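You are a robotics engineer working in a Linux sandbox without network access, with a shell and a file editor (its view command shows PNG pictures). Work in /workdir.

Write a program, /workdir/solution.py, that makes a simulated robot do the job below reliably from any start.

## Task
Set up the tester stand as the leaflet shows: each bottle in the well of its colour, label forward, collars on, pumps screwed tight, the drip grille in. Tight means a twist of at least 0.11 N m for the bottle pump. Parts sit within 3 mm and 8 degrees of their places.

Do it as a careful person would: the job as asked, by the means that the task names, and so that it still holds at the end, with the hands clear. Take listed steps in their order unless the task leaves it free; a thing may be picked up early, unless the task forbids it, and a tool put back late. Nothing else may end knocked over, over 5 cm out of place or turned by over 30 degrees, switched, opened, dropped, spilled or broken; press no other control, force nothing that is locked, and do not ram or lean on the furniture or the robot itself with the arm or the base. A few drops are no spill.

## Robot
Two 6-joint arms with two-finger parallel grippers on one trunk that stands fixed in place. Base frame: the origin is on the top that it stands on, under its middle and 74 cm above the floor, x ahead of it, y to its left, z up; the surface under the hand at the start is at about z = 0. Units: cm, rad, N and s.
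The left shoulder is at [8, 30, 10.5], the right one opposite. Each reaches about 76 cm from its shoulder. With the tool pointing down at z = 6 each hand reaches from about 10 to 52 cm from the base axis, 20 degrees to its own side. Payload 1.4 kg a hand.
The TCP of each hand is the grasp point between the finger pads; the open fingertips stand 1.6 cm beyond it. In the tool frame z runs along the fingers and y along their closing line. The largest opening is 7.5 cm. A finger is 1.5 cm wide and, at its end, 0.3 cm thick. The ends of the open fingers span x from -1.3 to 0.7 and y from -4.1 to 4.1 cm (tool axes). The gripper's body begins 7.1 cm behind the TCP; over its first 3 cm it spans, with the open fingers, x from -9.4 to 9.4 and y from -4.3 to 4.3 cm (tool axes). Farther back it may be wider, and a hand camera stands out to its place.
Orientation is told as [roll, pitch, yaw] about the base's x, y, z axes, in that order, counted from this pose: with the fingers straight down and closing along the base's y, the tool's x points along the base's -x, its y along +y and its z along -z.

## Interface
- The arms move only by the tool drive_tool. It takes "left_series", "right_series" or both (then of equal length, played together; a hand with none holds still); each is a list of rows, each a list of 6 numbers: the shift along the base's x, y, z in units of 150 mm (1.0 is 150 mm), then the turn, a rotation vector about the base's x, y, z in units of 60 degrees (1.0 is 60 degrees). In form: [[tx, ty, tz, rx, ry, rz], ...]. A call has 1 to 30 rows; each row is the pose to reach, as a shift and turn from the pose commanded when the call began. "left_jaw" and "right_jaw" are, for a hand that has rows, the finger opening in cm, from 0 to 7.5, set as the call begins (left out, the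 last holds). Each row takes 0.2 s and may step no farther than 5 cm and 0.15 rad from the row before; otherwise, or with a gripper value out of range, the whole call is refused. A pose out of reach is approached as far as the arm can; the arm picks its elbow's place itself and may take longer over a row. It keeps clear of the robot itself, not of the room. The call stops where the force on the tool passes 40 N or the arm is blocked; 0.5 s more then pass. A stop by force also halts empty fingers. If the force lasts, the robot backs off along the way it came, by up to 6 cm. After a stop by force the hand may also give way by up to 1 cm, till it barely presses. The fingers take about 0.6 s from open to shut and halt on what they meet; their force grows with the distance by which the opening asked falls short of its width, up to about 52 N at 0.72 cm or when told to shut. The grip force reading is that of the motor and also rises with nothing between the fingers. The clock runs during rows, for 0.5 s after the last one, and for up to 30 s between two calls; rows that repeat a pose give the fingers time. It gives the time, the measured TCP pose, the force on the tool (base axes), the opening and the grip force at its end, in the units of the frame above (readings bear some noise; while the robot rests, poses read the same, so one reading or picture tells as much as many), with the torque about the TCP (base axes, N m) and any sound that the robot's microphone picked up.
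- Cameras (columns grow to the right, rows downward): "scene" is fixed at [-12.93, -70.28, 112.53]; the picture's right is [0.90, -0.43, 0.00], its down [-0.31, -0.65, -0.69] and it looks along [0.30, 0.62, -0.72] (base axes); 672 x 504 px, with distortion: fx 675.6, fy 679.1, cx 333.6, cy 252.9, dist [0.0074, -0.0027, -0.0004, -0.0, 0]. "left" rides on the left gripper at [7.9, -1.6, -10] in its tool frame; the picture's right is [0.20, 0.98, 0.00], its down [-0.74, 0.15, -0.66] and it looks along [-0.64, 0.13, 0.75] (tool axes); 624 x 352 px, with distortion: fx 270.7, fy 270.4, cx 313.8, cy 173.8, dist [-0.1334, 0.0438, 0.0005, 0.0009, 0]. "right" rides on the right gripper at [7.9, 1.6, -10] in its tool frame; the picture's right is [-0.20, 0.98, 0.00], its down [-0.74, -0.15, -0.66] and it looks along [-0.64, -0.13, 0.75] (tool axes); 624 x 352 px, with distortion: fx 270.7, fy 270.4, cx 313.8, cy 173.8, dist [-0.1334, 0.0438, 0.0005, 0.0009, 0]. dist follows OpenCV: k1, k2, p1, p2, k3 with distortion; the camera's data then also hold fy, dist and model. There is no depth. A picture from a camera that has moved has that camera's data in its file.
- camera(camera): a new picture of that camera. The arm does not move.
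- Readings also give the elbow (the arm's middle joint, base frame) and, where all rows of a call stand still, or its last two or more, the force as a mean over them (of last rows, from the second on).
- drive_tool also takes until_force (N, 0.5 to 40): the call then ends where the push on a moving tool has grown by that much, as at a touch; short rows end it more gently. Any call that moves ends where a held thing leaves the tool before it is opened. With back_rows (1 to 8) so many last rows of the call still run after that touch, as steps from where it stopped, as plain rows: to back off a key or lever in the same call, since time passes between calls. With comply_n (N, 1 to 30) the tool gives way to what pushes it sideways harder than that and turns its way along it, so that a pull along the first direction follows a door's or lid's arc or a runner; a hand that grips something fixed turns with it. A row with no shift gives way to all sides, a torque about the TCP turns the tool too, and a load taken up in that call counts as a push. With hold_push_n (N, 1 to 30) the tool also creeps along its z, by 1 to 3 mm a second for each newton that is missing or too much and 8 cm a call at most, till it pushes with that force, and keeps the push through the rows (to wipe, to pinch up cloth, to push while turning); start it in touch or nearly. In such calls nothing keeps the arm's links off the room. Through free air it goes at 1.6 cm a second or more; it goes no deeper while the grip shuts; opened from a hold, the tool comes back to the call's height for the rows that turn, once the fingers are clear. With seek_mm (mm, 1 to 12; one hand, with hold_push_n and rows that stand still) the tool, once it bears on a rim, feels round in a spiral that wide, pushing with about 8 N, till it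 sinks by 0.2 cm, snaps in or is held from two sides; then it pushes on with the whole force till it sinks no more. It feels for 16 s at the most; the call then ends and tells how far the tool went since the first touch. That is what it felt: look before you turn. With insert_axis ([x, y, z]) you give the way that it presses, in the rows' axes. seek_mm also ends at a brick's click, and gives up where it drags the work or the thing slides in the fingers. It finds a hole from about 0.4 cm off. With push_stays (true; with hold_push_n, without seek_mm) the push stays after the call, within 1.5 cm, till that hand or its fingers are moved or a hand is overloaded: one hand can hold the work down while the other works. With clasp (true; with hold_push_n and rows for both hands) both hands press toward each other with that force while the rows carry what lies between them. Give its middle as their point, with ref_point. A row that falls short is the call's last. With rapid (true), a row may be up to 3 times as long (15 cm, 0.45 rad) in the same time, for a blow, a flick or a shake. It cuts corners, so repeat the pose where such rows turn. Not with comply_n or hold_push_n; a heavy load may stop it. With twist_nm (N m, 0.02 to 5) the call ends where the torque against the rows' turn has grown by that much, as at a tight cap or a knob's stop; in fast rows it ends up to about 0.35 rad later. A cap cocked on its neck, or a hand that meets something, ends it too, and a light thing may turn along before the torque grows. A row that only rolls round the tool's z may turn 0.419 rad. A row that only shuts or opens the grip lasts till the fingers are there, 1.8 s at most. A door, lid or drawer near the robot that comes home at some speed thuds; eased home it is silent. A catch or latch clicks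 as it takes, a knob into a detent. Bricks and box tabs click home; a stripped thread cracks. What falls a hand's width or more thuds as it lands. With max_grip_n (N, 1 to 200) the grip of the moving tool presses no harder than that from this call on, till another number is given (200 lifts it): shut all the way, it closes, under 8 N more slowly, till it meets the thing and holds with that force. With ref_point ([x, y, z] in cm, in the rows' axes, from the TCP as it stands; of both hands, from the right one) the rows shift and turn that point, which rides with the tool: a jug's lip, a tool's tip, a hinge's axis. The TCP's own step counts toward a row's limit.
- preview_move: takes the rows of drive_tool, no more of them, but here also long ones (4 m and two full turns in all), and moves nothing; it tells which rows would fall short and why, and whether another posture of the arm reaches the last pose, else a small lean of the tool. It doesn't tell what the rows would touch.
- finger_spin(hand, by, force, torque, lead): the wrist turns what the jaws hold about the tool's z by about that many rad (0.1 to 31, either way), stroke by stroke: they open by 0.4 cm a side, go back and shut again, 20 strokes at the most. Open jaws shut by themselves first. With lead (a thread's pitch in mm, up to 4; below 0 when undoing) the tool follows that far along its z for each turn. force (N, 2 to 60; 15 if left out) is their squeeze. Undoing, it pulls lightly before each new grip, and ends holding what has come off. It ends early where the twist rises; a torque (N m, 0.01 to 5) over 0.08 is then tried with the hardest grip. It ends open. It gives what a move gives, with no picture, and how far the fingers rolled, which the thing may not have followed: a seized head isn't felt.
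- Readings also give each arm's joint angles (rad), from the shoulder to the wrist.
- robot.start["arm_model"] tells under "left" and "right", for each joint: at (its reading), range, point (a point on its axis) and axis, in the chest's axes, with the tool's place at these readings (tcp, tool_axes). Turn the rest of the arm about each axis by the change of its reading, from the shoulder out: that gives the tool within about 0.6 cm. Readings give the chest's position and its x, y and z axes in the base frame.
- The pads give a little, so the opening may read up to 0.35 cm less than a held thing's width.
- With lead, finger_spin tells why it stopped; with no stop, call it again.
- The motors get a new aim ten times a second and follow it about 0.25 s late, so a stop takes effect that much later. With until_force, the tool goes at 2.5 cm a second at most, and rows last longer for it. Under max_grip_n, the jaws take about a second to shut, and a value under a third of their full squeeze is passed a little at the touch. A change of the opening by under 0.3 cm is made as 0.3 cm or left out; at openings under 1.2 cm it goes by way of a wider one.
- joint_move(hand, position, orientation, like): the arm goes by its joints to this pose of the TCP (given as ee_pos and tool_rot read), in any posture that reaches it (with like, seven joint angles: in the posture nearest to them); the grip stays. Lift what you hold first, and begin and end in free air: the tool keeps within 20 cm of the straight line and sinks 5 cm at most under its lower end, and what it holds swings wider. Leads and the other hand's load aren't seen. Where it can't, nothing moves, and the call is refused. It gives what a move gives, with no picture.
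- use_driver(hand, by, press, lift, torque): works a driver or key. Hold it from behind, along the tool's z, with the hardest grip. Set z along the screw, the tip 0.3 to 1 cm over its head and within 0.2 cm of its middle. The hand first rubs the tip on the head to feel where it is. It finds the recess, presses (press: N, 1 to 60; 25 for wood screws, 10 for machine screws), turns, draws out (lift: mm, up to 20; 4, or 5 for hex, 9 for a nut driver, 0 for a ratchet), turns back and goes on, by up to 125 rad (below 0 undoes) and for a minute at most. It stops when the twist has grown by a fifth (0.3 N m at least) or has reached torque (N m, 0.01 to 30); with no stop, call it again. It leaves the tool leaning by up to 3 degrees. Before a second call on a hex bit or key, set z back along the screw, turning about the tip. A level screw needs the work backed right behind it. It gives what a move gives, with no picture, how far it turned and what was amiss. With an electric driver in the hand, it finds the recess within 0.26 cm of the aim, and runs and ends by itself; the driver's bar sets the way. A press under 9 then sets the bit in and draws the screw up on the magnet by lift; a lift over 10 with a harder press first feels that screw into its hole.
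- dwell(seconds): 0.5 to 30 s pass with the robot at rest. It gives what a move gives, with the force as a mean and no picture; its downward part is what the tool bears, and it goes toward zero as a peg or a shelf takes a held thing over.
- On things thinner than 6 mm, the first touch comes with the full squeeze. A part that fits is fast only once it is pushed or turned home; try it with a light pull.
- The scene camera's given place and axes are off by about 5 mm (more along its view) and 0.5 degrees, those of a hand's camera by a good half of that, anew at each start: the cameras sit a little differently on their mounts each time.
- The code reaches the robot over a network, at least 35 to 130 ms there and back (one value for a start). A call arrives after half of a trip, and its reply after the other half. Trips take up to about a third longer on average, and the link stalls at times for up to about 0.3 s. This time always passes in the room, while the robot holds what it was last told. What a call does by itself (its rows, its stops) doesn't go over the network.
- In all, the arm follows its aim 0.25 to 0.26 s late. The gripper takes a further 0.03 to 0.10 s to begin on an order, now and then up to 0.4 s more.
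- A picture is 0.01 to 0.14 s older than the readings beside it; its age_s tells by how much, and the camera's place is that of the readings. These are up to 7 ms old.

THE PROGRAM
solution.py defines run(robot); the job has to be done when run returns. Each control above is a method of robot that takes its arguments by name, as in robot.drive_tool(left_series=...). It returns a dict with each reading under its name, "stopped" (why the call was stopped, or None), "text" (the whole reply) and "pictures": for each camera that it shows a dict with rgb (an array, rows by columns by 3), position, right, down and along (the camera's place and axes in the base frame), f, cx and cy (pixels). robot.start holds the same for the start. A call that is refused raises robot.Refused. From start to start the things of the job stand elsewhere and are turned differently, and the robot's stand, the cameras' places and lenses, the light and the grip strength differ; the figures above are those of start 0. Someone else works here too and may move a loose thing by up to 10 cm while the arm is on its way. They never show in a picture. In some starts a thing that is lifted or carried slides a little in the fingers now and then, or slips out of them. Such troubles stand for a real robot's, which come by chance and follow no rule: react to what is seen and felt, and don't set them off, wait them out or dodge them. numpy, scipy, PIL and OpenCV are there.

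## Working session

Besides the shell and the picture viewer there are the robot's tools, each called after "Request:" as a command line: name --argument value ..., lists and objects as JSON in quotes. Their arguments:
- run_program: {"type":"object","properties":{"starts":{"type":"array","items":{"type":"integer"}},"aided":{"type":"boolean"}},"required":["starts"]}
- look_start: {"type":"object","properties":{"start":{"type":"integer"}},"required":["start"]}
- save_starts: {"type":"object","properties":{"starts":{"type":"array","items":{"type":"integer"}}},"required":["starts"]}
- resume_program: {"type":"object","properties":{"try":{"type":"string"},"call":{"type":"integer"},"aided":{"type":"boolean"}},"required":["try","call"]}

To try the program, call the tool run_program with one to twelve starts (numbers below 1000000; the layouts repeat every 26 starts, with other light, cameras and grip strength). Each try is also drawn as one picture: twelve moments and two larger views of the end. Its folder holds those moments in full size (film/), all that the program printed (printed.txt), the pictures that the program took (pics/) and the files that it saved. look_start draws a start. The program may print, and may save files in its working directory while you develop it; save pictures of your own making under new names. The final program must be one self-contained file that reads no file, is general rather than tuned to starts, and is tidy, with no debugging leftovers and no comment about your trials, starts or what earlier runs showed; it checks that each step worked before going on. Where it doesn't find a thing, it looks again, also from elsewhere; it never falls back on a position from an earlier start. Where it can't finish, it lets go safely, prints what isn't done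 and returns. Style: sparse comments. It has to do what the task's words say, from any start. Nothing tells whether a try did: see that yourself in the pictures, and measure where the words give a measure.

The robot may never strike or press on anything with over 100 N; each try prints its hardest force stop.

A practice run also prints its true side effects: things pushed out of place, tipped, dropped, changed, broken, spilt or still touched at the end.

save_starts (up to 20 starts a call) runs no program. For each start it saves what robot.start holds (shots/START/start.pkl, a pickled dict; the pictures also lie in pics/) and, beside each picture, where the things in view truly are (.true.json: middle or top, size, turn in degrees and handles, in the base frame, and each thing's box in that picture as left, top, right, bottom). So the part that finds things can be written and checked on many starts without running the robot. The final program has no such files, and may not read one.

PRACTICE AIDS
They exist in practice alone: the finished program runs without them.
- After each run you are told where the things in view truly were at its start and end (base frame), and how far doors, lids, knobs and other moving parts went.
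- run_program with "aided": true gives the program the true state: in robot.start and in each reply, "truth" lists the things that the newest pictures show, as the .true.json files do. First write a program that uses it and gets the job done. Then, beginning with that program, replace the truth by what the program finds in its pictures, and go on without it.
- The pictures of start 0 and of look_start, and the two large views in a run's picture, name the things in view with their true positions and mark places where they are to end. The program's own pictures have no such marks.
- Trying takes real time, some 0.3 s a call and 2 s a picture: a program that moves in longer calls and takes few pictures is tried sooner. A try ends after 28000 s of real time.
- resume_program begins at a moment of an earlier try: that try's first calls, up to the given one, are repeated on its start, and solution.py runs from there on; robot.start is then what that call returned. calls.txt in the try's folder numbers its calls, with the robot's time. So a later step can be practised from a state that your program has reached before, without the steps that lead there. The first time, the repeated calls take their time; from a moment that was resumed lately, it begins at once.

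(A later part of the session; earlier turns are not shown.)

```bash
cd /workdir/dev; ls; wc -l p*.py; cat p4.py
```

```text
a1.py
a2.py
a3.py
a4.py
a4b.py
a5.py
a6.py
b1.py
b2.py
b3.py
b4.py
b5.py
b6.py
b7.py
b8.py
b9.py
ba0.py
bak19
bak20
bak21
bak23
bak30
bak34
bak35
bf.py
c1.py
c2.py
c3.py
c4.py
c5.py
c6.py
c7.py
c8.py
c9.py
cal.pkl
cal2.pkl
col.py
d1.py
d2.py
dr.py
dv.py
e1.py
e10.py
e11.py
e2.py
e3.py
e4.py
e5.py
e6.py
e7.py
e8.py
e9.py
ed.py
f1.py
f2.py
fix.pkl
g1.py
g2.py
g3.py
h1.py
h2.py
ins.py
k1.py
k2.py
kin0.py
lf.py
lf2.py
lib.py
m1.py
m2.py
m3.py
m4.py
m5.py
mk.sh
mont.py
n1.py
n2.py
n3.py
n4.py
o1.py
o2.py
p0.py
p1.py
p2.py
p3.py
p4.py
p5.py
p6.py
p7.py
p8.py
p9.py
pa.py
pb.py
pin.py
q.py
s1.py
s2.py
s3.py
sheet.py
sl.py
smoke.py
sp.py
sp2.py
st.py
stands.pkl
t1.py
t2.py
tb.py
tr.py
u.py
v.py
w1.py
w2.py
w3.py
x0.py
x1.py
   183 p0.py
   321 p1.py
   436 p2.py
   128 p3.py
   251 p4.py
   267 p5.py
   213 p6.py
   324 p7.py
   245 p8.py
   218 p9.py
   120 pa.py
   245 pb.py
    13 pin.py
  2964 total


# ---------------------------------------------------------------- keeping clear

FAR = 4.0
MAST = np.array([(0, 0, 2, 6.0)] + [(-0.25 * z, 0, z, 4.0) for z in range(6, 60, 5)])


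def distance_to(solid, points):
    d = np.abs((points - solid.frame[:3, 3]) @ solid.frame[:3, :3]) - solid.half
    x, y = d[..., 0] + solid.radius, d[..., 1] + solid.radius
    side = np.hypot(np.maximum(x, 0), np.maximum(y, 0)) + np.minimum(np.maximum(x, y), 0) - solid.radius
    return np.hypot(np.maximum(side, 0), np.maximum(d[..., 2], 0)) + np.minimum(np.maximum(side, d[..., 2]), 0)


class Room:
    """What one arm has to keep clear of: things, and the balls of the mast and the other arm."""

    def __init__(self, arm, things, balls, ground=0.0):
        self.arm, self.balls, self.ground = arm, balls, ground
        self.solids = [(solid, thing.MARGIN * (k == 0)) for thing in things for k, solid in enumerate(thing.solids())]

    def gaps(self, balls):
        """For each set of balls, the least distance to anything but the table, up to FAR."""
        shape, balls = balls.shape[:-1], balls.reshape(-1, 4)
        gaps = np.full(len(balls), FAR)
        low, high = (balls[:, :3] - balls[:, 3:] - FAR).T.copy(), (balls[:, :3] + balls[:, 3:] + FAR).T.copy()

        def near(centre, size):
            a, b = centre - size, centre + size
            k = np.flatnonzero((low[2] < b[2]) & (low[1] < b[1]) & (high[1] > a[1]))
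            return k[(low[0, k] < b[0]) & (high[0, k] > a[0])]

        for solid, margin in self.solids:
            k = near(solid.frame[:3, 3], np.abs(solid.frame[:3, :3]) @ solid.half)
            if len(k):
                gaps[k] = np.minimum(gaps[k], distance_to(solid, balls[k, :3]) - balls[k, 3] - margin)
        for group in self.balls:
            a, b = (group[:, :3] - group[:, 3:]).min(0), (group[:, :3] + group[:, 3:]).max(0)
            k = near((a + b) / 2, (b - a) / 2)
            if len(k):
                gaps[k] = np.minimum(gaps[k], (cdist(balls[k, :3], group[:, :3]) - group[:, 3]).min(1) - balls[k, 3])
        return gaps.reshape(shape).min(-1)

    def clearance(self, q, at_tool, table=0.0):
        """The arm's least distance to the room and to itself; the table counts as that much farther unless it is hit."""
        if not len(q):
            return np.zeros(0)
        base, own = self.arm.base, sum(map(len, LINK_BALLS.values()))
        balls = arm_balls(base, q, at_tool)
        hand = balls[:, own:]
        column = np.hypot(norm(hand[..., :2] - base[:2]), np.maximum(hand[..., 2] - 12, 0)) - 7.3 - hand[..., 3]
        folded = norm(hand[:, ::3, None, :3] - balls[:, None, :8, :3]) - hand[:, ::3, None, 3] - balls[:, None, :8, 3]
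        tip = forward(base, q)[:, None, :3, 3]
        balls[..., 3] += 0.04 * np.clip(norm(balls[..., :3] - tip) - 3, 0, 25)
        floor = (balls[:, own - 5:, 2] - balls[:, own - 5:, 3]).min(1) - self.ground
        return np.min([self.gaps(balls), floor + table * (floor > -0.05), column.min(1), folded.min((1, 2)) + 0.5], 0)


def travel(a, b):
    """Roughly how many rows it takes from one posture to another."""
    return norm((b - a) * (11, 10, 9, 7, 7, 6))


def route(room, start, goal, at_tool, pool, cruise, upright=None):
    """Postures that lead clear of the room from start to goal, at the height cruise where that is no long way round."""
    base = room.arm.base
    ends = room.clearance(np.array([start, goal]), at_tool, 0.5)

    def between(a, b):
        return a + (b - a) * np.linspace(0, 1, 3 + int(2.2 * travel(a, b)))[:, None]

    def passable(q):
        tools = forward(base, q)
        grown = [gap - 0.25 + 0.12 * travel(end, q) for gap, end in zip(ends, (start, goal))]
        good = room.clearance(q, at_tool, 0.5) >= np.minimum(2.2, np.minimum(*grown))
        return good if upright is None else good & (tools[:, 2, :3] @ upright[0] > math.cos(upright[1]))

    raised = [end + (0, -lift, bend, pitch, 0, 0) for end in (start, (start + goal) / 2, goal) for lift, bend, pitch in
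              ((0.06, 0, 0.06), (0.12, 0, 0.1), (0.25, 0, 0.1), (0.3, -0.15, 0.1), (0.45, 0.1, 0.1), (0.5, -0.2, 0.2))]
    nearest = pool[np.argsort(travel(start, pool) + travel(goal, pool))]
    for count in (6, 60, 160):
        nodes = np.r_[raised, nearest[:3 * count:3]]
        nodes = nodes[slack(nodes) > 0.1]
        nodes = np.r_[[start, goal], nodes[passable(nodes)] if len(nodes) else nodes]
        heights = [carry(forward(base, nodes[:, None] * share + nodes * (1 - share)), at_tool[::9, :3])[..., 2].min(-1)
                   for share in (0.17, 0.5, 0.83)]
        toll = np.interp(heights, (0, cruise, 50), (0.15 * cruise, 0, 1.5)).mean(0)
        cost = travel(nodes[:, None], nodes) * (1 + toll) + 3
        known = set()
        for _ in range(40 + count):
            before = dijkstra(cost, indices=0, return_predecessors=True)[1]
            if before[1] < 0:
                break
            way = [1]
            while way[0]:
                way.insert(0, before[way[0]])
            for a, b in zip(way, way[1:]):
                if (a, b) not in known and not passable(between(nodes[a], nodes[b])).all():
                    cost[a, b] = cost[b, a] = np.inf
                    break
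                known.add((a, b))
            else:
                return nodes[way[1:]]
    return None


# ---------------------------------------------------------------- driving an arm

class Trouble(Exception):
    """A step did not work; it is looked at and tried anew."""


class HemmedIn(Trouble):
    def __init__(self, arm):
        super().__init__(f"the {arm.hand} arm finds no free way")
        self.arm = arm


class Arm:
    """Joint angles are true ones unless they are called readings; the aim is what the motors are reckoned to be told."""

    def __init__(self, robot, hand, calibration):
        self.robot, self.hand, self.calibration = robot, hand, calibration
        self.read(robot.start)
        self.aim, self.lost, self.sharp, self.setbacks = self.reading.copy(), True, 1.0, 0
        self.load, self.grip, self.seized, self.span = None, np.eye(4), np.eye(4), 0.0
        self.error, self.parked = np.eye(4), False

    def read(self, reply):
        self.reply, hand = reply, self.hand
        axes = Rotation.from_euler("xyz", reply[hand + "_tool_rot"]).as_matrix() @ TOOL_DOWN
        self.shown = pose(reply[hand + "_ee_pos"], axes)
        self.reading = inverse(BASES[hand], self.shown)[0]
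        joints = joints_read(hand, reply[hand + "_joint angles"])
        if np.abs(self.reading - joints).max() > 0.02:
            self.reading = joints
        self.width, self.force = reply[hand + "_gripper_width"], norm(reply[hand + "_contact_force"])

    @property
    def zeros(self):
        return self.calibration.zeros(self.hand)

    @property
    def base(self):
        return self.calibration.base(self.hand)

    @property
    def q(self):
        return self.reading + self.zeros

    @property
    def tool(self):
        return self.error @ forward(self.base, self.q)

    def solve(self, tools):
        return inverse(self.base, tools, self.zeros)

    def balls(self, width=None):
        balls = gripper_balls(self.hand, self.width if width is None else width)
        if self.load is None:
            return balls
        return np.r_[balls, np.c_[carry(self.grip, self.load.skin), np.zeros(len(self.load.skin))]]

    def friction(self, q):
        """How far each joint stays behind its aim; the shoulder's share grows with the weight that it bears."""
        frames = links(np.zeros(3), q)
        lever = sum(share * norm(frames[k][..., :2, 3]) for k, share in ((2, 0.18), (3, 0.36), (5, 0.36), (6, 0.1)))
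        out = np.tile([0.0055, 0, 0.014, 0.0125, 0.0145, 0.012], (len(q), 1))
        out[:, 1] = 0.0008 * np.maximum(lever - 4, 6)
        return out

    def send(self, aims, jaw=None, **options):
        aims = list(np.clip(aims, LOWER + 0.003, UPPER - 0.003))
        chain, k, base = [self.aim] + aims, 0, BASES[self.hand]
        while k < len(chain) - 1:
            step = displacement(*forward(base, chain[k:k + 2]))
            if norm(step[:3]) > 4.9 or norm(step[3:]) > 0.147:
                chain.insert(k + 1, (chain[k] + chain[k + 1]) / 2)
            else:
                k += 1
        if jaw is not None:
            options[self.hand + "_jaw"] = float(np.clip(jaw, 0, 7.5))
        for part in np.array_split(chain[1:], (len(chain) + 28) // 30):
            rows = displacement(forward(base, self.aim), forward(base, part)) / np.repeat([15, PI / 3], 3)
            self.read(self.robot.drive_tool(**{self.hand + "_series": rows.tolist()}, **options))
            self.aim = part[-1]
            if self.reply["stopped"]:
                self.aim, self.lost = self.reading.copy(), True
                return self.reply["stopped"]
        return None

    def lead(self, path):
        """The aims for a path of postures: past each by what the joints' friction takes."""
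        path = np.array(path) - self.zeros
        senses, sense = [], np.zeros(6)
        for step in np.diff(np.r_[[self.reading], path], axis=0):
            sense = np.where(np.abs(step) > 0.0012 / min(len(path), 4), np.sign(step), sense)
            senses.append(sense)
        return path + self.friction(path) * np.array(senses), sense

    def follow(self, path, free=True, **options):
        """Drives through postures, one a row; in free air, where it ends tells what the aim truly is."""
        aims, sense = self.lead(path)
        stopped = self.send(np.r_[aims, aims[-1:]], **options)
        if stopped:
            raise Trouble(f"the {self.hand} arm was stopped: {stopped}")
        if free and self.force < 16:
            lag, friction = self.aim - self.reading, self.friction(self.reading[None])[0]
            short = np.where(sense != 0, lag - friction * sense, lag - np.clip(lag, -friction, friction))
            self.aim = self.aim - short * np.where(self.lost | (np.abs(short) > 0.011), 0.9, 0.45)
            self.lost = False

    def glide(self, postures, pace=1.0, **options):
        path = [self.q]
        for q in postures:
            tools = forward(self.base, path[-1] + (q - path[-1]) * np.linspace(0, 1, 9)[:, None])
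            steps = displacement(tools[:-1], tools[1:])
            rows = 8 * max(norm(steps[:, :3]).max() / 4.6, norm(steps[:, 3:]).max() / 0.138)
            rows = max(rows, np.abs(q - path[-1]).max() / 0.2) / pace
            path += list(np.linspace(path[-1], q, 2 + int(rows))[1:]) + [q]
        self.follow(path[1:-1], **options)

    def line(self, tool, speed=8.0, exact=True, **options):
        """Drives straight to a pose of the tool, at that many cm a second; unless exact, joints may stop at their ends."""
        step = displacement(self.tool, tool)
        rows = 1 + int(5 * max(norm(step[:3]), 20 * norm(step[3:])) / speed)
        path, margin = self.solve(inv(self.error) @ blend(self.tool, tool, np.arange(1, rows + 1) / rows))
        if exact and margin.min() < -0.03:
            raise Trouble(f"the {self.hand} arm can't reach so far")
        self.follow(path, **options)

    def miss(self, tool, marks, weights=(1, 1, 0.4)):
        """How far the worst of some points of the tool is from where that pose has it."""
        return norm((carry(self.tool, marks) - carry(tool, marks)) * weights).max()

    def settle(self, tool, within, marks=np.outer([-3, 1], EZ), weights=(1, 1, 0.4)):
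        for _ in range(4):
            if self.miss(tool, marks, weights) < within or self.force > 16:
                break
            self.line(tool)

    def jaws(self, width, force=200):
        if self.send([self.aim], width, max_grip_n=force):
            raise Trouble(f"the {self.hand} fingers were stopped")

    def let_go(self, width):
        self.load = None
        if self.send([self.aim], width, max_grip_n=200):
            self.jaws(width)
        self.aim, self.lost = self.reading.copy(), True
```

```bash
cd /workdir/dev; cat p8.py
```

```text
# ---------------------------------------------------------------- planning moves

# grip is the tool's pose in the thing's frame, target the thing's pose in the stand's frame
Move = namedtuple("Move", "cost thing arm grip opening width target final")
LIFT, HOP, RAKE = 3.5 * EZ, 3.0, 12.0
# things are put down only well within the table's edges: this part of it, in the stand's frame
WORKPLACE = np.array([(-48, -31), (46, 24)])


def outward(arm, thing):
    return math.atan2(*(thing.centre - arm.base)[1::-1])


def stations(thing, tools, rise):
    """The tool at the thing, backed off it, and lifting it."""
    return np.array([tools, tools @ pose((0, 0, -thing.BACK)), shifted(tools, rise)])


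def reach(arm, thing, tools, rise):
    """The postures at the stations, and what it costs to be so near the joints' ends."""
    q, margin = arm.solve(stations(thing, tools, rise))
    margin = np.where(np.abs(q - q[0]).max((0, -1)) < 1.0, margin.min(0), -1)
    cost = 0.12 / np.maximum(margin, 0.01) + 0.3 * np.maximum(np.abs(q[0, ..., 4]) - 0.9, 0)
    return q, np.where(margin > 0.05, cost, np.inf)


def tightness(room, q, opening, leeway):
    """What it costs to have so little room at the stations, and something between the camera and the fingers."""
    balls, gap = gripper_balls(room.arm.hand, opening), np.full(q.shape[1], FAR)
    for postures in (q[0], q[1], (q[0] + q[1]) / 2, q[2], (q[0] + q[2]) / 2):
        free = gap > 0.1
        gap[free] = np.minimum(gap[free], room.clearance(postures[free], balls, 0.75) + leeway[free])
    sight = np.linspace(balls[-1] * (1, 1, 1, 0.5), (0, 0, 4.5, 0), 8)[1:-2]
    blind = room.gaps(moved_balls(forward(room.arm.base, q[1]), sight)) < 0
    return np.where(gap > 0.1, 0.8 / np.clip(gap, 0.1, 1.5) - 0.53 + 3 * blind, np.inf)


def chain_costs(costs, stops, taking, lying, holding):
    """The least costs, from given ones on, of having a thing lie at each place and of having it in each hold."""
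    for _ in range(3):
        holding = np.minimum(holding, (lying[:, None] + costs).min(0) + taking)
        lying = np.minimum(lying, (holding + costs).min(1) + stops)
    return lying, holding


class Planner(Lookout):
    """Chooses arms and grips, and spots on the table where a thing is put down to be taken anew."""

    def holder(self, thing):
        return next((arm for arm in self.arms.values() if arm.load is thing), None)

    def spots(self, thing, count):
        """Free places on the bare table, and what each costs for being near other things."""
        cells = self.cells[self.random.integers(len(self.cells), size=6 * count)]
        cells = cells + self.random.uniform(-1.7, 1.7, cells.shape)
        holder = self.holder(thing)
        rests = np.r_[thing.rests(), [thing.laid_down()]] if holder and holder.setbacks > 5 else thing.rests()
        rests = self.random.choice(rests, len(cells))
        places = hinge(2, self.random.uniform(-PI, PI, len(cells)), cells * (1, 1, 0)) @ rests
        points = carry(places, thing.skin[::1 + len(thing.skin) // 16])
        local = carry(inv(self.stand.pose), points)[..., :2]
        out = np.array([norm(points[..., :2] - base[:2]) for base in (*BASES.values(), MAST[0])])
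        reaches = out[:2].mean(2).min(0)
        keep = np.flatnonzero(self.is_bare(points).all(1) & (out.min((0, 2)) > 11) & (reaches < 54)
                              & ((local > WORKPLACE[0]) & (local < WORKPLACE[1])).all((1, 2)))[:3 * count]
        gaps = self.gaps(thing, places[keep], self.standing(thing))
        costs = 0.8 * (FAR - gaps) + 0.15 * np.maximum(reaches[keep] - 42, 0)
        for other in self.loose(thing):
            costs += 4 * other.hindered * (norm(places[keep, :3, 3] - other.centre) < 19)
        if holder and holder.setbacks > 2:
            costs += 0.2 * norm(places[keep, :2, 3] - holder.tool[:2, 3])
        return places[keep][gaps > 1.2][:count], costs[gaps > 1.2][:count]

    def evolve(self, low, high, rate):
        """Tries many sets of numbers within bounds and varies the best; gives those in order, with their ratings."""
        tries = self.random.uniform(low, high, (40000, len(low)))
        for blur in (0.05, 0.04, 0.03, 0.02, 0.015, 0.01, 0):
            worth = rate(tries)
            order = np.argsort(-worth)[:30]
            best, worth = tries[order], worth[order]
            tries = np.repeat(best, 20, 0)
            tries = np.clip(tries + self.random.normal(0, blur, tries.shape) * (high - low), low, high)
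        return best, worth

    def odd_grips(self, thing, arm, shaft):
        """A few grips round a shaft, from whatever side leaves the hand most room."""
        room, itself = self.room(arm, thing, alone=True), Room(None, [thing], [])
        balls = gripper_balls(arm.hand, shaft.opening)
        room.ground, rise = self.level(thing), self.way_out(thing)

        def own_gaps(tries):
            tools, squared = (thing.pose @ round_shaft(shaft, *(tries * (1, 1, 1, askew)).T) for askew in (1, 0))
            sweeps = [moved_balls(tools @ pose(-back * EZ), balls) for back in (0, 1.5, 3)]
            shut = moved_balls(squared, finger_balls(shaft.width + 0.5))
            return np.min([itself.gaps(sweep) for sweep in sweeps + [shut]], 0)

        def rate(tries):
            q, costs = reach(arm, thing, thing.pose @ round_shaft(shaft, *tries.T), rise)
            keep, worth = np.flatnonzero(np.isfinite(costs))[:1000], np.full(len(tries), -np.inf)
            worth[keep] = np.min([room.clearance(postures, balls, 0.75) for postures in q[:, keep]], 0).clip(max=1)
            clash = np.minimum(own_gaps(tries[keep]) - 0.2, 0)
            worth[keep] += 4 * clash - 0.6 * np.abs(tries[keep, 3]) - 0.05 * costs[keep]
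            return worth

        best, worth = self.evolve(*np.array([(0, -4, -3.3, -0.55), (shaft.length, 4, 3.3, 0.55)]), rate)
        best = best[np.isfinite(worth) & (own_gaps(best) > 0.08)][:3]
        return Grips(round_shaft(shaft, *best.T),
                     *(np.full(len(best), value) for value in (shaft.width, shaft.opening, 7.0)))

    def rake_for(self, thing, arm):
        """The tool's pose with the shut fingers' tips just over a thing's far edge, and the shift that draws it nearer."""
        room, balls, others = self.room(arm, thing, alone=True), gripper_balls(arm.hand, 0), self.standing(thing)
        away, outline = outward(arm, thing), corners(thing.solids()[0]) - thing.centre

        def strokes(turn, lean, roll, way):
            axes, back = leaning(away + turn, lean) @ rot(np.outer(roll, EZ)), rot(np.outer(away + way, EZ)) @ EX
            past = np.quantile(back @ outline.T, 0.75, axis=1, keepdims=True) + 0.8
            return pose(thing.top + past * back - axes @ (0, 0, 1.5), axes), -RAKE * back

        def rate(tries):
            tools, shifts = strokes(*tries.T)
            path = [shifted(tools, share * shifts - 0.5 * EZ) for share in (0, 0.25, 0.5, 0.75, 1)]
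            q, margin = arm.solve(np.array(path + [shifted(tools, 0.25 * shifts + LIFT), shifted(tools, -1.3 * EZ)]))
            keep, worth = np.flatnonzero(margin.min(0) > 0.05)[:1000], np.full(len(tries), -np.inf)
            hand = np.min([room.clearance(postures, balls, 0.75) for postures in q[:-1, keep]], 0)
            load = np.min([self.gaps(thing, shifted(thing.pose, share * shifts[keep]), others)
                           for share in (0.3, 0.5, 0.7, 1)], 0)
            leeway = np.minimum(3 * margin.min(0)[keep], 0.3)
            worth[keep] = np.interp(hand, (-9, 0.2, 1), (-18, 0.4, 0.8)) + np.minimum(load, 0.7) + leeway
            return worth - 1.5 * tries[:, 1] - 0.6 * tries[:, 3] ** 2

        best, worth = self.evolve(*np.array([(-1.2, 0.6, -2, -1.2), (1.2, 1.3, 2, 1.2)]), rate)
        if worth[0] < -2.8 - 2 * thing.daring:
            raise Trouble(f"the {thing} is out of reach")
        return [each[0] for each in strokes(*best[:1].T)]

    def catches(self, thing, grips):
        """Whether each grip would catch another thing between the fingers as well."""
        room, gaps = Room(None, self.loose(thing), []), np.zeros(len(grips.width))
        for width in set(grips.width):
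            own = grips.width == width
            gaps[own] = room.gaps(moved_balls(thing.pose @ grips.tool[own], finger_balls(max(width - 1, 0))))
        return gaps < -0.05 - thing.daring

    def first_move(self, thing, grips, seats, spots, spot_costs, aside):
        """The first move of the cheapest chain to a seat; room for the hand is checked only where a good chain needs it."""
        holder, arms = self.holder(thing), list(self.arms.values())
        if holder:
            grips = joined(with_openings(inv(holder.grip)[None], holder.width, np.zeros(1)), grips)
        places, count = np.r_[[thing.pose], seats, spots], len(grips.cost)
        sizes = 1, len(seats), len(spots)
        rises = np.repeat([self.way_out(thing), thing.hover * EZ, LIFT], sizes, 0)[:, None]
        tools = shifted(places, np.outer(np.repeat([0, 0.3, 0], sizes), EZ))[:, None] @ grips.tool
        q, costs = zip(*(reach(arm, thing, tools, rises) for arm in arms))
        q, costs = np.concatenate(q, 2), np.concatenate(costs, 1)
        costs[1:1 + len(seats)] += np.tile(thing.seat_costs(grips.tool), 2)
        repeats = np.zeros((2, count))
        for arm, tool in thing.tried:
            repeats[arms.index(arm)] += np.exp(-norm(displacement(tool, tools[0]) / np.repeat([3, 0.4], 3)) ** 2)
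        costs[0] += np.where((repeats < 2.3) & ~self.catches(thing, grips), 4 * repeats, np.inf).ravel()
        rooms = [self.room(arm, thing, alone=True) for arm in arms]
        taking = np.tile(HOP + grips.cost, 2)
        stops = np.r_[np.inf, np.full(len(seats), np.inf), spot_costs]
        start, held = np.repeat([np.inf if holder else 0, np.inf, np.inf], sizes), np.full(2 * count, np.inf)
        if holder:
            held[arms.index(holder) * count + np.arange(2)] = grips.cost[:2]
        ends = np.repeat([np.inf, 0, 20 if aside else np.inf], sizes)
        known = np.isinf(costs)
        for _ in range(60):
            before, into = chain_costs(costs, stops, taking, start, held)
            after, onward = chain_costs(costs, stops, taking, ends, np.full(2 * count, np.inf))
            after[1:1 + len(seats)] = np.inf if aside else 0
            first = held if holder else costs[0] + taking
            totals = first + costs + after[:, None]
            i, j = np.unravel_index(totals.argmin(), totals.shape)
            if np.isinf(totals[i, j]):
                return None
            through = costs + np.minimum(before[:, None] + onward, into + after[:, None])
            through[0, j] = through[i, j] = 0
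            through[known] = np.inf
            if through.min() > totals[i, j] + 1e-6 or (known[[0, i], j].all() and i <= len(seats)):
                break
            cheapest = np.argsort(through, axis=None)[:min(150, np.isfinite(through).sum())]
            rows, holds = np.unravel_index(cheapest, costs.shape)
            known[rows, holds] = True
            for side, opening in set(zip(holds // count, grips.opening[holds % count])):
                own = (holds // count == side) & (grips.opening[holds % count] == opening)
                for level, daring, part in ((self.level(thing), thing.daring, own & (rows == 0)),
                                            (0.0, 0.0, own & (rows > 0))):
                    rooms[side].ground = level
                    costs[rows[part], holds[part]] += tightness(rooms[side], q[:, rows[part], holds[part]], opening,
                                                                daring + 0.35 * np.isfinite(held[holds[part]]))
        else:
            return None
        grip = [column[j % count] for column in (grips.tool, grips.opening, grips.width)]
        return Move(totals[i, j], thing, arms[j // count], *grip, inv(self.stand.pose) @ places[i], i <= len(seats))

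    def level(self, thing):
        """The table's height as the pictures of a thing on it give it."""
        return min(carry(thing.pose, thing.skin)[:, 2].min(), 0.0)

    def way_out(self, thing):
        """The shift that brings the thing free: upward, or sideways from under the rack."""
        if isinstance(thing, Pump) and thing.tilt < 0.5 and thing.pose[2, 3] > 6:
            return thing.hover * EZ
        inward = min(((base - thing.centre) * (1, 1, 0) for base in BASES.values()), key=norm)
        lift = LIFT + unit(inward) * np.clip(0.2 * (norm(inward) - 60), 0, 1.2)
        if self.gaps(thing, shifted(thing.pose, lift)[None], self.fixtures)[0] > -0.7:
            return lift
        shifts = np.concatenate([circle(radius, 0.5, 24) for radius in range(2, 12)])
        places = shifted(thing.pose, shifts)
        gaps = (np.minimum(self.gaps(thing, places, self.fixtures), 0.7)
                + np.minimum(self.gaps(thing, places, self.standing(thing)), 0))
        return shifts[np.argmax(gaps - 0.1 * norm(shifts))]

    def brushed(self, move, margin):
        """The loose things that the arm comes so near to at the ends of a move."""
        thing, arm = move.thing, move.arm
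        tools = np.r_[stations(thing, thing.pose @ move.grip, self.way_out(thing)),
                      [self.stand.pose @ move.target @ move.grip]]
        balls = arm_balls(arm.base, arm.solve(tools[:3 + move.final])[0], gripper_balls(arm.hand, move.opening))
        return [other for other in self.loose(thing) if Room(None, [other], []).gaps(balls).min() < margin]

    def plan(self, thing, seats, aside=False):
        """A move that brings the thing to one of the seats or nearer to it; aside, only to a spot where it can wait."""
        others = self.loose(thing)
        if not aside:
            seats = seats[self.gaps(thing, seats, others) > 0.25]
        if not len(seats):
            return None
        grips, holder = thing.grips(), self.holder(thing)
        move = None if aside else self.first_move(thing, grips, seats, seats[:0], [], aside)
        for last in (False, True):
            if last and not move and not holder and thing.failures and thing.SHAFTS and not thing.remote:
                grips = joined(grips, *(self.odd_grips(thing, arm, shaft) for arm in self.arms.values()
                                        for shaft in thing.SHAFTS))
                aside = True
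            if move is None or (move.final and move.cost > (6 if holder else 6 + HOP)):
                move = self.first_move(thing, grips, seats, *self.spots(thing, 110000 // len(grips.cost)), aside) or move
        if move and not holder:
            covered = self.gaps(thing, shifted(thing.pose, np.outer([1.0, 2.0, 3.0], EZ)), others).min() < -0.1
            move = move._replace(cost=move.cost + 6 * covered + 2 * thing.failures)
        return move
```

```bash
cd /workdir/dev; cat p9.py
```

```text
# ---------------------------------------------------------------- taking things and putting them in place

# where an opening is tried for, in units of its play: along the camera's view, and across it
BESIDE = ((0, 0), (0, 0), (-1, 0), (1, 0), (-2, 0), (2, 0), (0, 1), (0, -1))


def levelled(place, axes):
    """The place, turned about the vertical so that it matches those axes best."""
    match = axes[:2, :2] @ place[:2, :2].T
    return turned(place, math.atan2(match[1, 0] - match[0, 1], np.trace(match)) * EZ, place[:3, 3])


class Hands(Planner):
    def back_off(self, arm, distance):
        """Draws the hand back along its fingers, or as nearly so as the arm can."""
        inward = unit((arm.base - arm.tool[:3, 3]) * (1, 1, 0))
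        ways = unit(-arm.tool[:3, 2] + np.array([0 * EZ, 0.5 * EZ, 0.4 * inward, -0.4 * inward, 2 * EZ]))
        tools = shifted(arm.tool, distance * np.r_[ways, 0.6 * ways])
        margins = arm.solve(inv(arm.error) @ tools)[1]
        arm.line(tools[np.minimum(margins, 0.01).argmax()], exact=False)

    def edge_away(self, arm):
        """Takes an arm that is hemmed in a little way toward more room."""
        room, count = self.room(arm), 200
        shifts = self.random.normal(0, 1.1, (count, 3)) + self.random.uniform(0, 3, (count, 2)) @ [EZ, -arm.tool[:3, 2]]
        leans = pose(axes=rot(self.random.normal(0, 0.07, (count, 3))))
        q, margin = arm.solve(inv(arm.error) @ shifted(arm.tool @ leans, shifts))
        gaps = np.array([room.clearance(arm.q + share * (q - arm.q), arm.balls(), 0.5) for share in np.linspace(0, 1, 6)])
        unfit = (margin < 0) | (travel(arm.q, q) > 6)
        worth = gaps[-1] + 5 * (gaps.min(0) - gaps[0]) + 3 * np.minimum(margin, 0.2) - 99 * unfit
        if worth.max() > gaps[0, 0]:
            arm.glide([q[worth.argmax()]], 0.3)

    def watch(self, arm, picture):
        """Makes sure that the load lies in the hand as it did; one that has slid badly is to be put down and retaken."""
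        grip = arm.grip
        if self.see_load(arm, picture) and isinstance(arm.load, Bottle) and self.read_label(arm.load, picture):
            arm.grip, arm.seized = arm.grip @ flat(0, 0, PI), arm.seized @ flat(0, 0, PI)
            raise Trouble(f"the {arm.load} has its label on the other side")
        slid = step_between(grip, arm.grip)
        if norm(slid[:3]) > 0.8 or norm(slid[3:5]) > 0.15 or abs(slid[5]) > 0.3:
            arm.setbacks += 2 * (norm(slid[3:5]) > 0.2 if isinstance(arm.load, Pump) else norm(slid[:3]) > 1.5)
            raise Trouble(f"the {arm.load} has slid in the fingers")

    def has_risen(self, bottle, picture, rise):
        """Whether a seated bottle and its collar are rather seen that much above their seats."""
        parts = [part for part in self.seated((Bottle, Collar)) if norm((part.pose - bottle.pose)[:2, 3]) < 2]
        spread = 0.25, 0.25, 0.15, 0.03, 0.03, 0.02
        still, risen = (sum(Fit(part.draw, shifted(part.pose, up * EZ), [picture], spread, (6, 4, 2),
                                covers=self.covers(*parts)).support for part in parts) for up in (0, rise))
        return risen > 1.2 * still + 5

    def withdraw(self, arm, shift):
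        """Tells whether the load came away by that shift; a pump that has caught in its thread is lowered again."""
        for bottle in self.seated(Bottle):
            if isinstance(arm.load, Pump) and norm((arm.tool @ arm.grip)[:3, 3] - point(bottle.pose, Pump.REST * EZ)) < 1.2:
                arm.line(shifted(arm.tool, 1.3 * EZ), 4)
                if self.has_risen(bottle, self.look(arm.hand), 1.3):
                    arm.line(shifted(arm.tool, -1.5 * EZ), 3, free=False)
                    return False
                shift = np.maximum(shift[2] - 1.3, 0) * EZ
        arm.line(shifted(arm.tool, shift), 6)
        return True

    def approach(self, move):
        """Brings the open fingers round the thing, looking at it twice on the way."""
        arm, thing = move.arm, move.thing
        self.go(arm, arm.solve(stations(thing, thing.pose @ move.grip, LIFT)[1])[0], move.opening)
        for back in (1.8, 0):
            planned = thing.pose
            if thing not in self.notice(self.look(arm.hand)) and not (thing.sure and (thing.failures > 1 or not back)):
                raise Trouble(f"the {thing} is not seen where it was")
            room, tool = self.room(arm, thing), thing.pose @ move.grip
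            room.ground = self.level(thing) - 0.2
            q = arm.solve(inv(arm.error) @ tool[None])[0]
            if thing.pose[:3, 0] @ planned[:3, 0] < 0.9 and not isinstance(thing, Collar):
                raise Trouble(f"the {thing} lies otherwise than it seemed")
            if (arm.solve(tool)[1] < 0.01
                    or room.clearance(q, gripper_balls(arm.hand, move.opening), 1)[0] < -0.05 - thing.daring):
                raise Trouble(f"the {thing} can't be taken as planned")
            arm.line(tool @ pose((0, 0, -back)), 6 if back else 3.5)
        arm.settle(tool, 0.25, weights=(1, 1, 1.5))
        if norm(point(arm.tool, PADS) - point(tool, PADS)) > 0.7:
            thing.tried += 2 * [(arm, tool)]
            self.back_off(arm, thing.BACK)
            raise Trouble(f"the {arm.hand} hand doesn't get to the {thing}")

    def release(self, arm, opening):
        back = arm.load.BACK
        arm.let_go(opening)
        self.back_off(arm, back)

    def pick(self, move):
        arm, thing = move.arm, move.thing
        thing.tried.append((arm, thing.pose @ move.grip))
        self.approach(move)
        grip = inv(arm.tool) @ thing.pose
        arm.jaws(0, thing.SQUEEZE)
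        arm.load, arm.grip, arm.span, arm.sharp, arm.setbacks = thing, squeezed(thing, grip), arm.width, 0.8, 0
        arm.seized = arm.grip
        if not max(move.width - 0.45, 0.12) < arm.span < move.width + 0.45:
            self.release(arm, move.opening)
            self.doubt(thing)
            raise Trouble(f"the fingers closed to {arm.span:.1f} cm on the {thing}")
        if self.withdraw(arm, self.way_out(thing)):
            self.watch(arm, self.look(arm.hand))
        else:
            thing.seated = True
            self.release(arm, move.opening)

    def rake(self, thing):
        """Draws a thing that no grip reaches nearer, under the tips of the shut fingers."""
        arm = min(self.arms.values(), key=lambda arm: norm(thing.centre - arm.base))
        thing.raked += 1
        (tool, shift), top = self.rake_for(thing, arm), thing.top
        self.go(arm, arm.solve(shifted(tool, 0.25 * shift + LIFT))[0], 0)
        self.notice(self.look(arm.hand))
        if not thing.sure or norm(thing.top - top) > 1.5:
            raise Trouble(f"the {thing} is not seen where it was")
        tool = shifted(tool, thing.top - top)
        arm.line(shifted(tool, EZ), 5, exact=False)
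        shares = np.r_[np.zeros(6), np.linspace(0, 1, 22)]
        depths = np.r_[np.linspace(-0.6, 1.3, 6), np.linspace(1.5, 2.1, 3), np.full(19, 2.1)]
        self.doubt(thing)
        arm.follow(arm.solve(inv(arm.error) @ shifted(tool, np.outer(shares, shift) - np.outer(depths, EZ)))[0], free=False)
        thing.pose = shifted(thing.pose, shift)
        arm.line(shifted(arm.tool, LIFT), exact=False)

    def height(self, arm, seat):
        return (arm.tool @ arm.grip - seat)[2, 3]

    def hover(self, arm, target, bottle, height, within):
        """Holds the load that high over its target, as the hand's camera sees both; gives the target in the base frame."""
        thing = arm.load
        on_neck = isinstance(thing, Pump) and height < 4
        lowest = (circle(1.2, 0, 4) if bottle and height < 4
                  else thing.skin[thing.skin[:, 2] < thing.skin[:, 2].min() + 0.01])
        for k in range(4):
            picture = self.look(arm.hand, bottle)
            if not on_neck:
                self.watch(arm, picture)
            seat = levelled(self.stand.pose @ target, arm.tool @ arm.grip) if bottle else self.stand.pose @ target
            tool, marks = shifted(seat, height * EZ) @ inv(arm.grip), carry(arm.grip, np.r_[lowest, [4 * EZ]])
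            if arm.miss(tool, marks) < within * (1 + 0.25 * k):
                break
            arm.settle(tool, 0.7 * within, marks)
        if arm.miss(tool, marks) > 1.0:
            arm.setbacks += 1
            raise Trouble(f"the {thing} is held up over its seat")
        return seat

    def sink(self, arm, seat, height):
        """Lowers the load step by step, with a light push where it sticks; tells whether it got there."""
        start = self.height(arm, seat)
        for level in np.linspace(start, height, 2 + int(max(start - height, 0) / 1.5))[1:]:
            for push in (0, 0.6):
                arm.line(shifted(seat, (level - push) * EZ) @ inv(arm.grip), 3, free=False)
                behind = self.height(arm, seat) - max(level, 0)
                if not 0.35 < behind < 0.95:
                    break
            if behind > 0.42:
                return False
        return True

    def pass_gate(self, arm, target, bottle, gate):
        """Takes the load through one opening; where it is held up, lifts it and tries beside."""
        along = unit(-arm.tool[:3, 0] * (1, 1, 0) + arm.tool[:3, 2] * (1, 1, 0)) @ self.stand.pose[:3, :3]
        seat = levelled(self.stand.pose @ target, arm.tool @ arm.grip) if bottle else self.stand.pose @ target
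        for ahead, across in BESIDE:
            q = arm.solve(shifted(seat, 0.3 * EZ)[None] @ inv(arm.grip))[0]
            if self.room(arm, alone=True).clearance(q, gripper_balls(arm.hand, arm.width), 0.75)[0] < -0.4:
                arm.setbacks += 1
                raise Trouble(f"the hand has no room to put the {arm.load} in as it is held")
            arm.line(shifted(seat, (gate.entry + 0.5) * EZ) @ inv(arm.grip), 4)
            offset = gate.play * (ahead * along + across * np.cross(EZ, along))
            seat = self.hover(arm, shifted(target, offset), bottle, gate.entry + 0.4, 0.5 * gate.play)
            if (self.sink(arm, seat, gate.inside)
                    or not self.withdraw(arm, (gate.entry + 0.5 - self.height(arm, seat)) * EZ)):
                return seat
        arm.setbacks += 2
        raise Trouble(f"the {arm.load} doesn't go in")

    def insert(self, arm, target, bottle):
        """Takes the load to its seat, or else straight out again."""
        thing, seat = arm.load, self.stand.pose @ target
        try:
            for gate in thing.GATES:
                seat = self.pass_gate(arm, target, bottle, gate)
            if gate.inside > thing.RELEASE + 0.2:
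                self.sink(arm, seat, thing.RELEASE)
        except Trouble:
            if self.withdraw(arm, max(thing.hover - self.height(arm, seat), 0) * EZ):
                raise
        return levelled(self.stand.pose @ target, arm.tool @ arm.grip) if bottle else self.stand.pose @ target

    def put(self, move, bottle):
        """Brings the load to the move's target, a seat or a spot on the table, and lets it go there."""
        arm, thing = move.arm, move.thing
        above = shifted(self.stand.pose @ move.target, thing.hover * EZ if move.final else LIFT)
        tilt = max(thing.tilt, angle_between(above[:3, 2], EZ), 0.2) + 0.3
        upright = (arm.grip[:3, 2], tilt) if isinstance(thing, Bottle) else None
        self.go(arm, arm.solve(above @ inv(arm.grip))[0], upright=upright)
        picture = self.look(arm.hand, bottle)
        self.watch(arm, picture)
        if move.final:
            place = self.insert(arm, move.target, bottle)
        else:
            self.notice(picture)
            place = self.stand.pose @ move.target
            if self.gaps(thing, place[None], self.standing())[0] < 0.5:
                raise Trouble(f"the spot for the {thing} is taken")
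            self.sink(arm, place, -0.7)
            arm.line(shifted(arm.tool, 0.1 * EZ), 3, free=False)
        thing.pose, thing.spread, thing.tried = place, np.diag(np.square(thing.SPREAD)) / 8, []
        self.release(arm, move.opening)
        return self.look(arm.hand, bottle)
```

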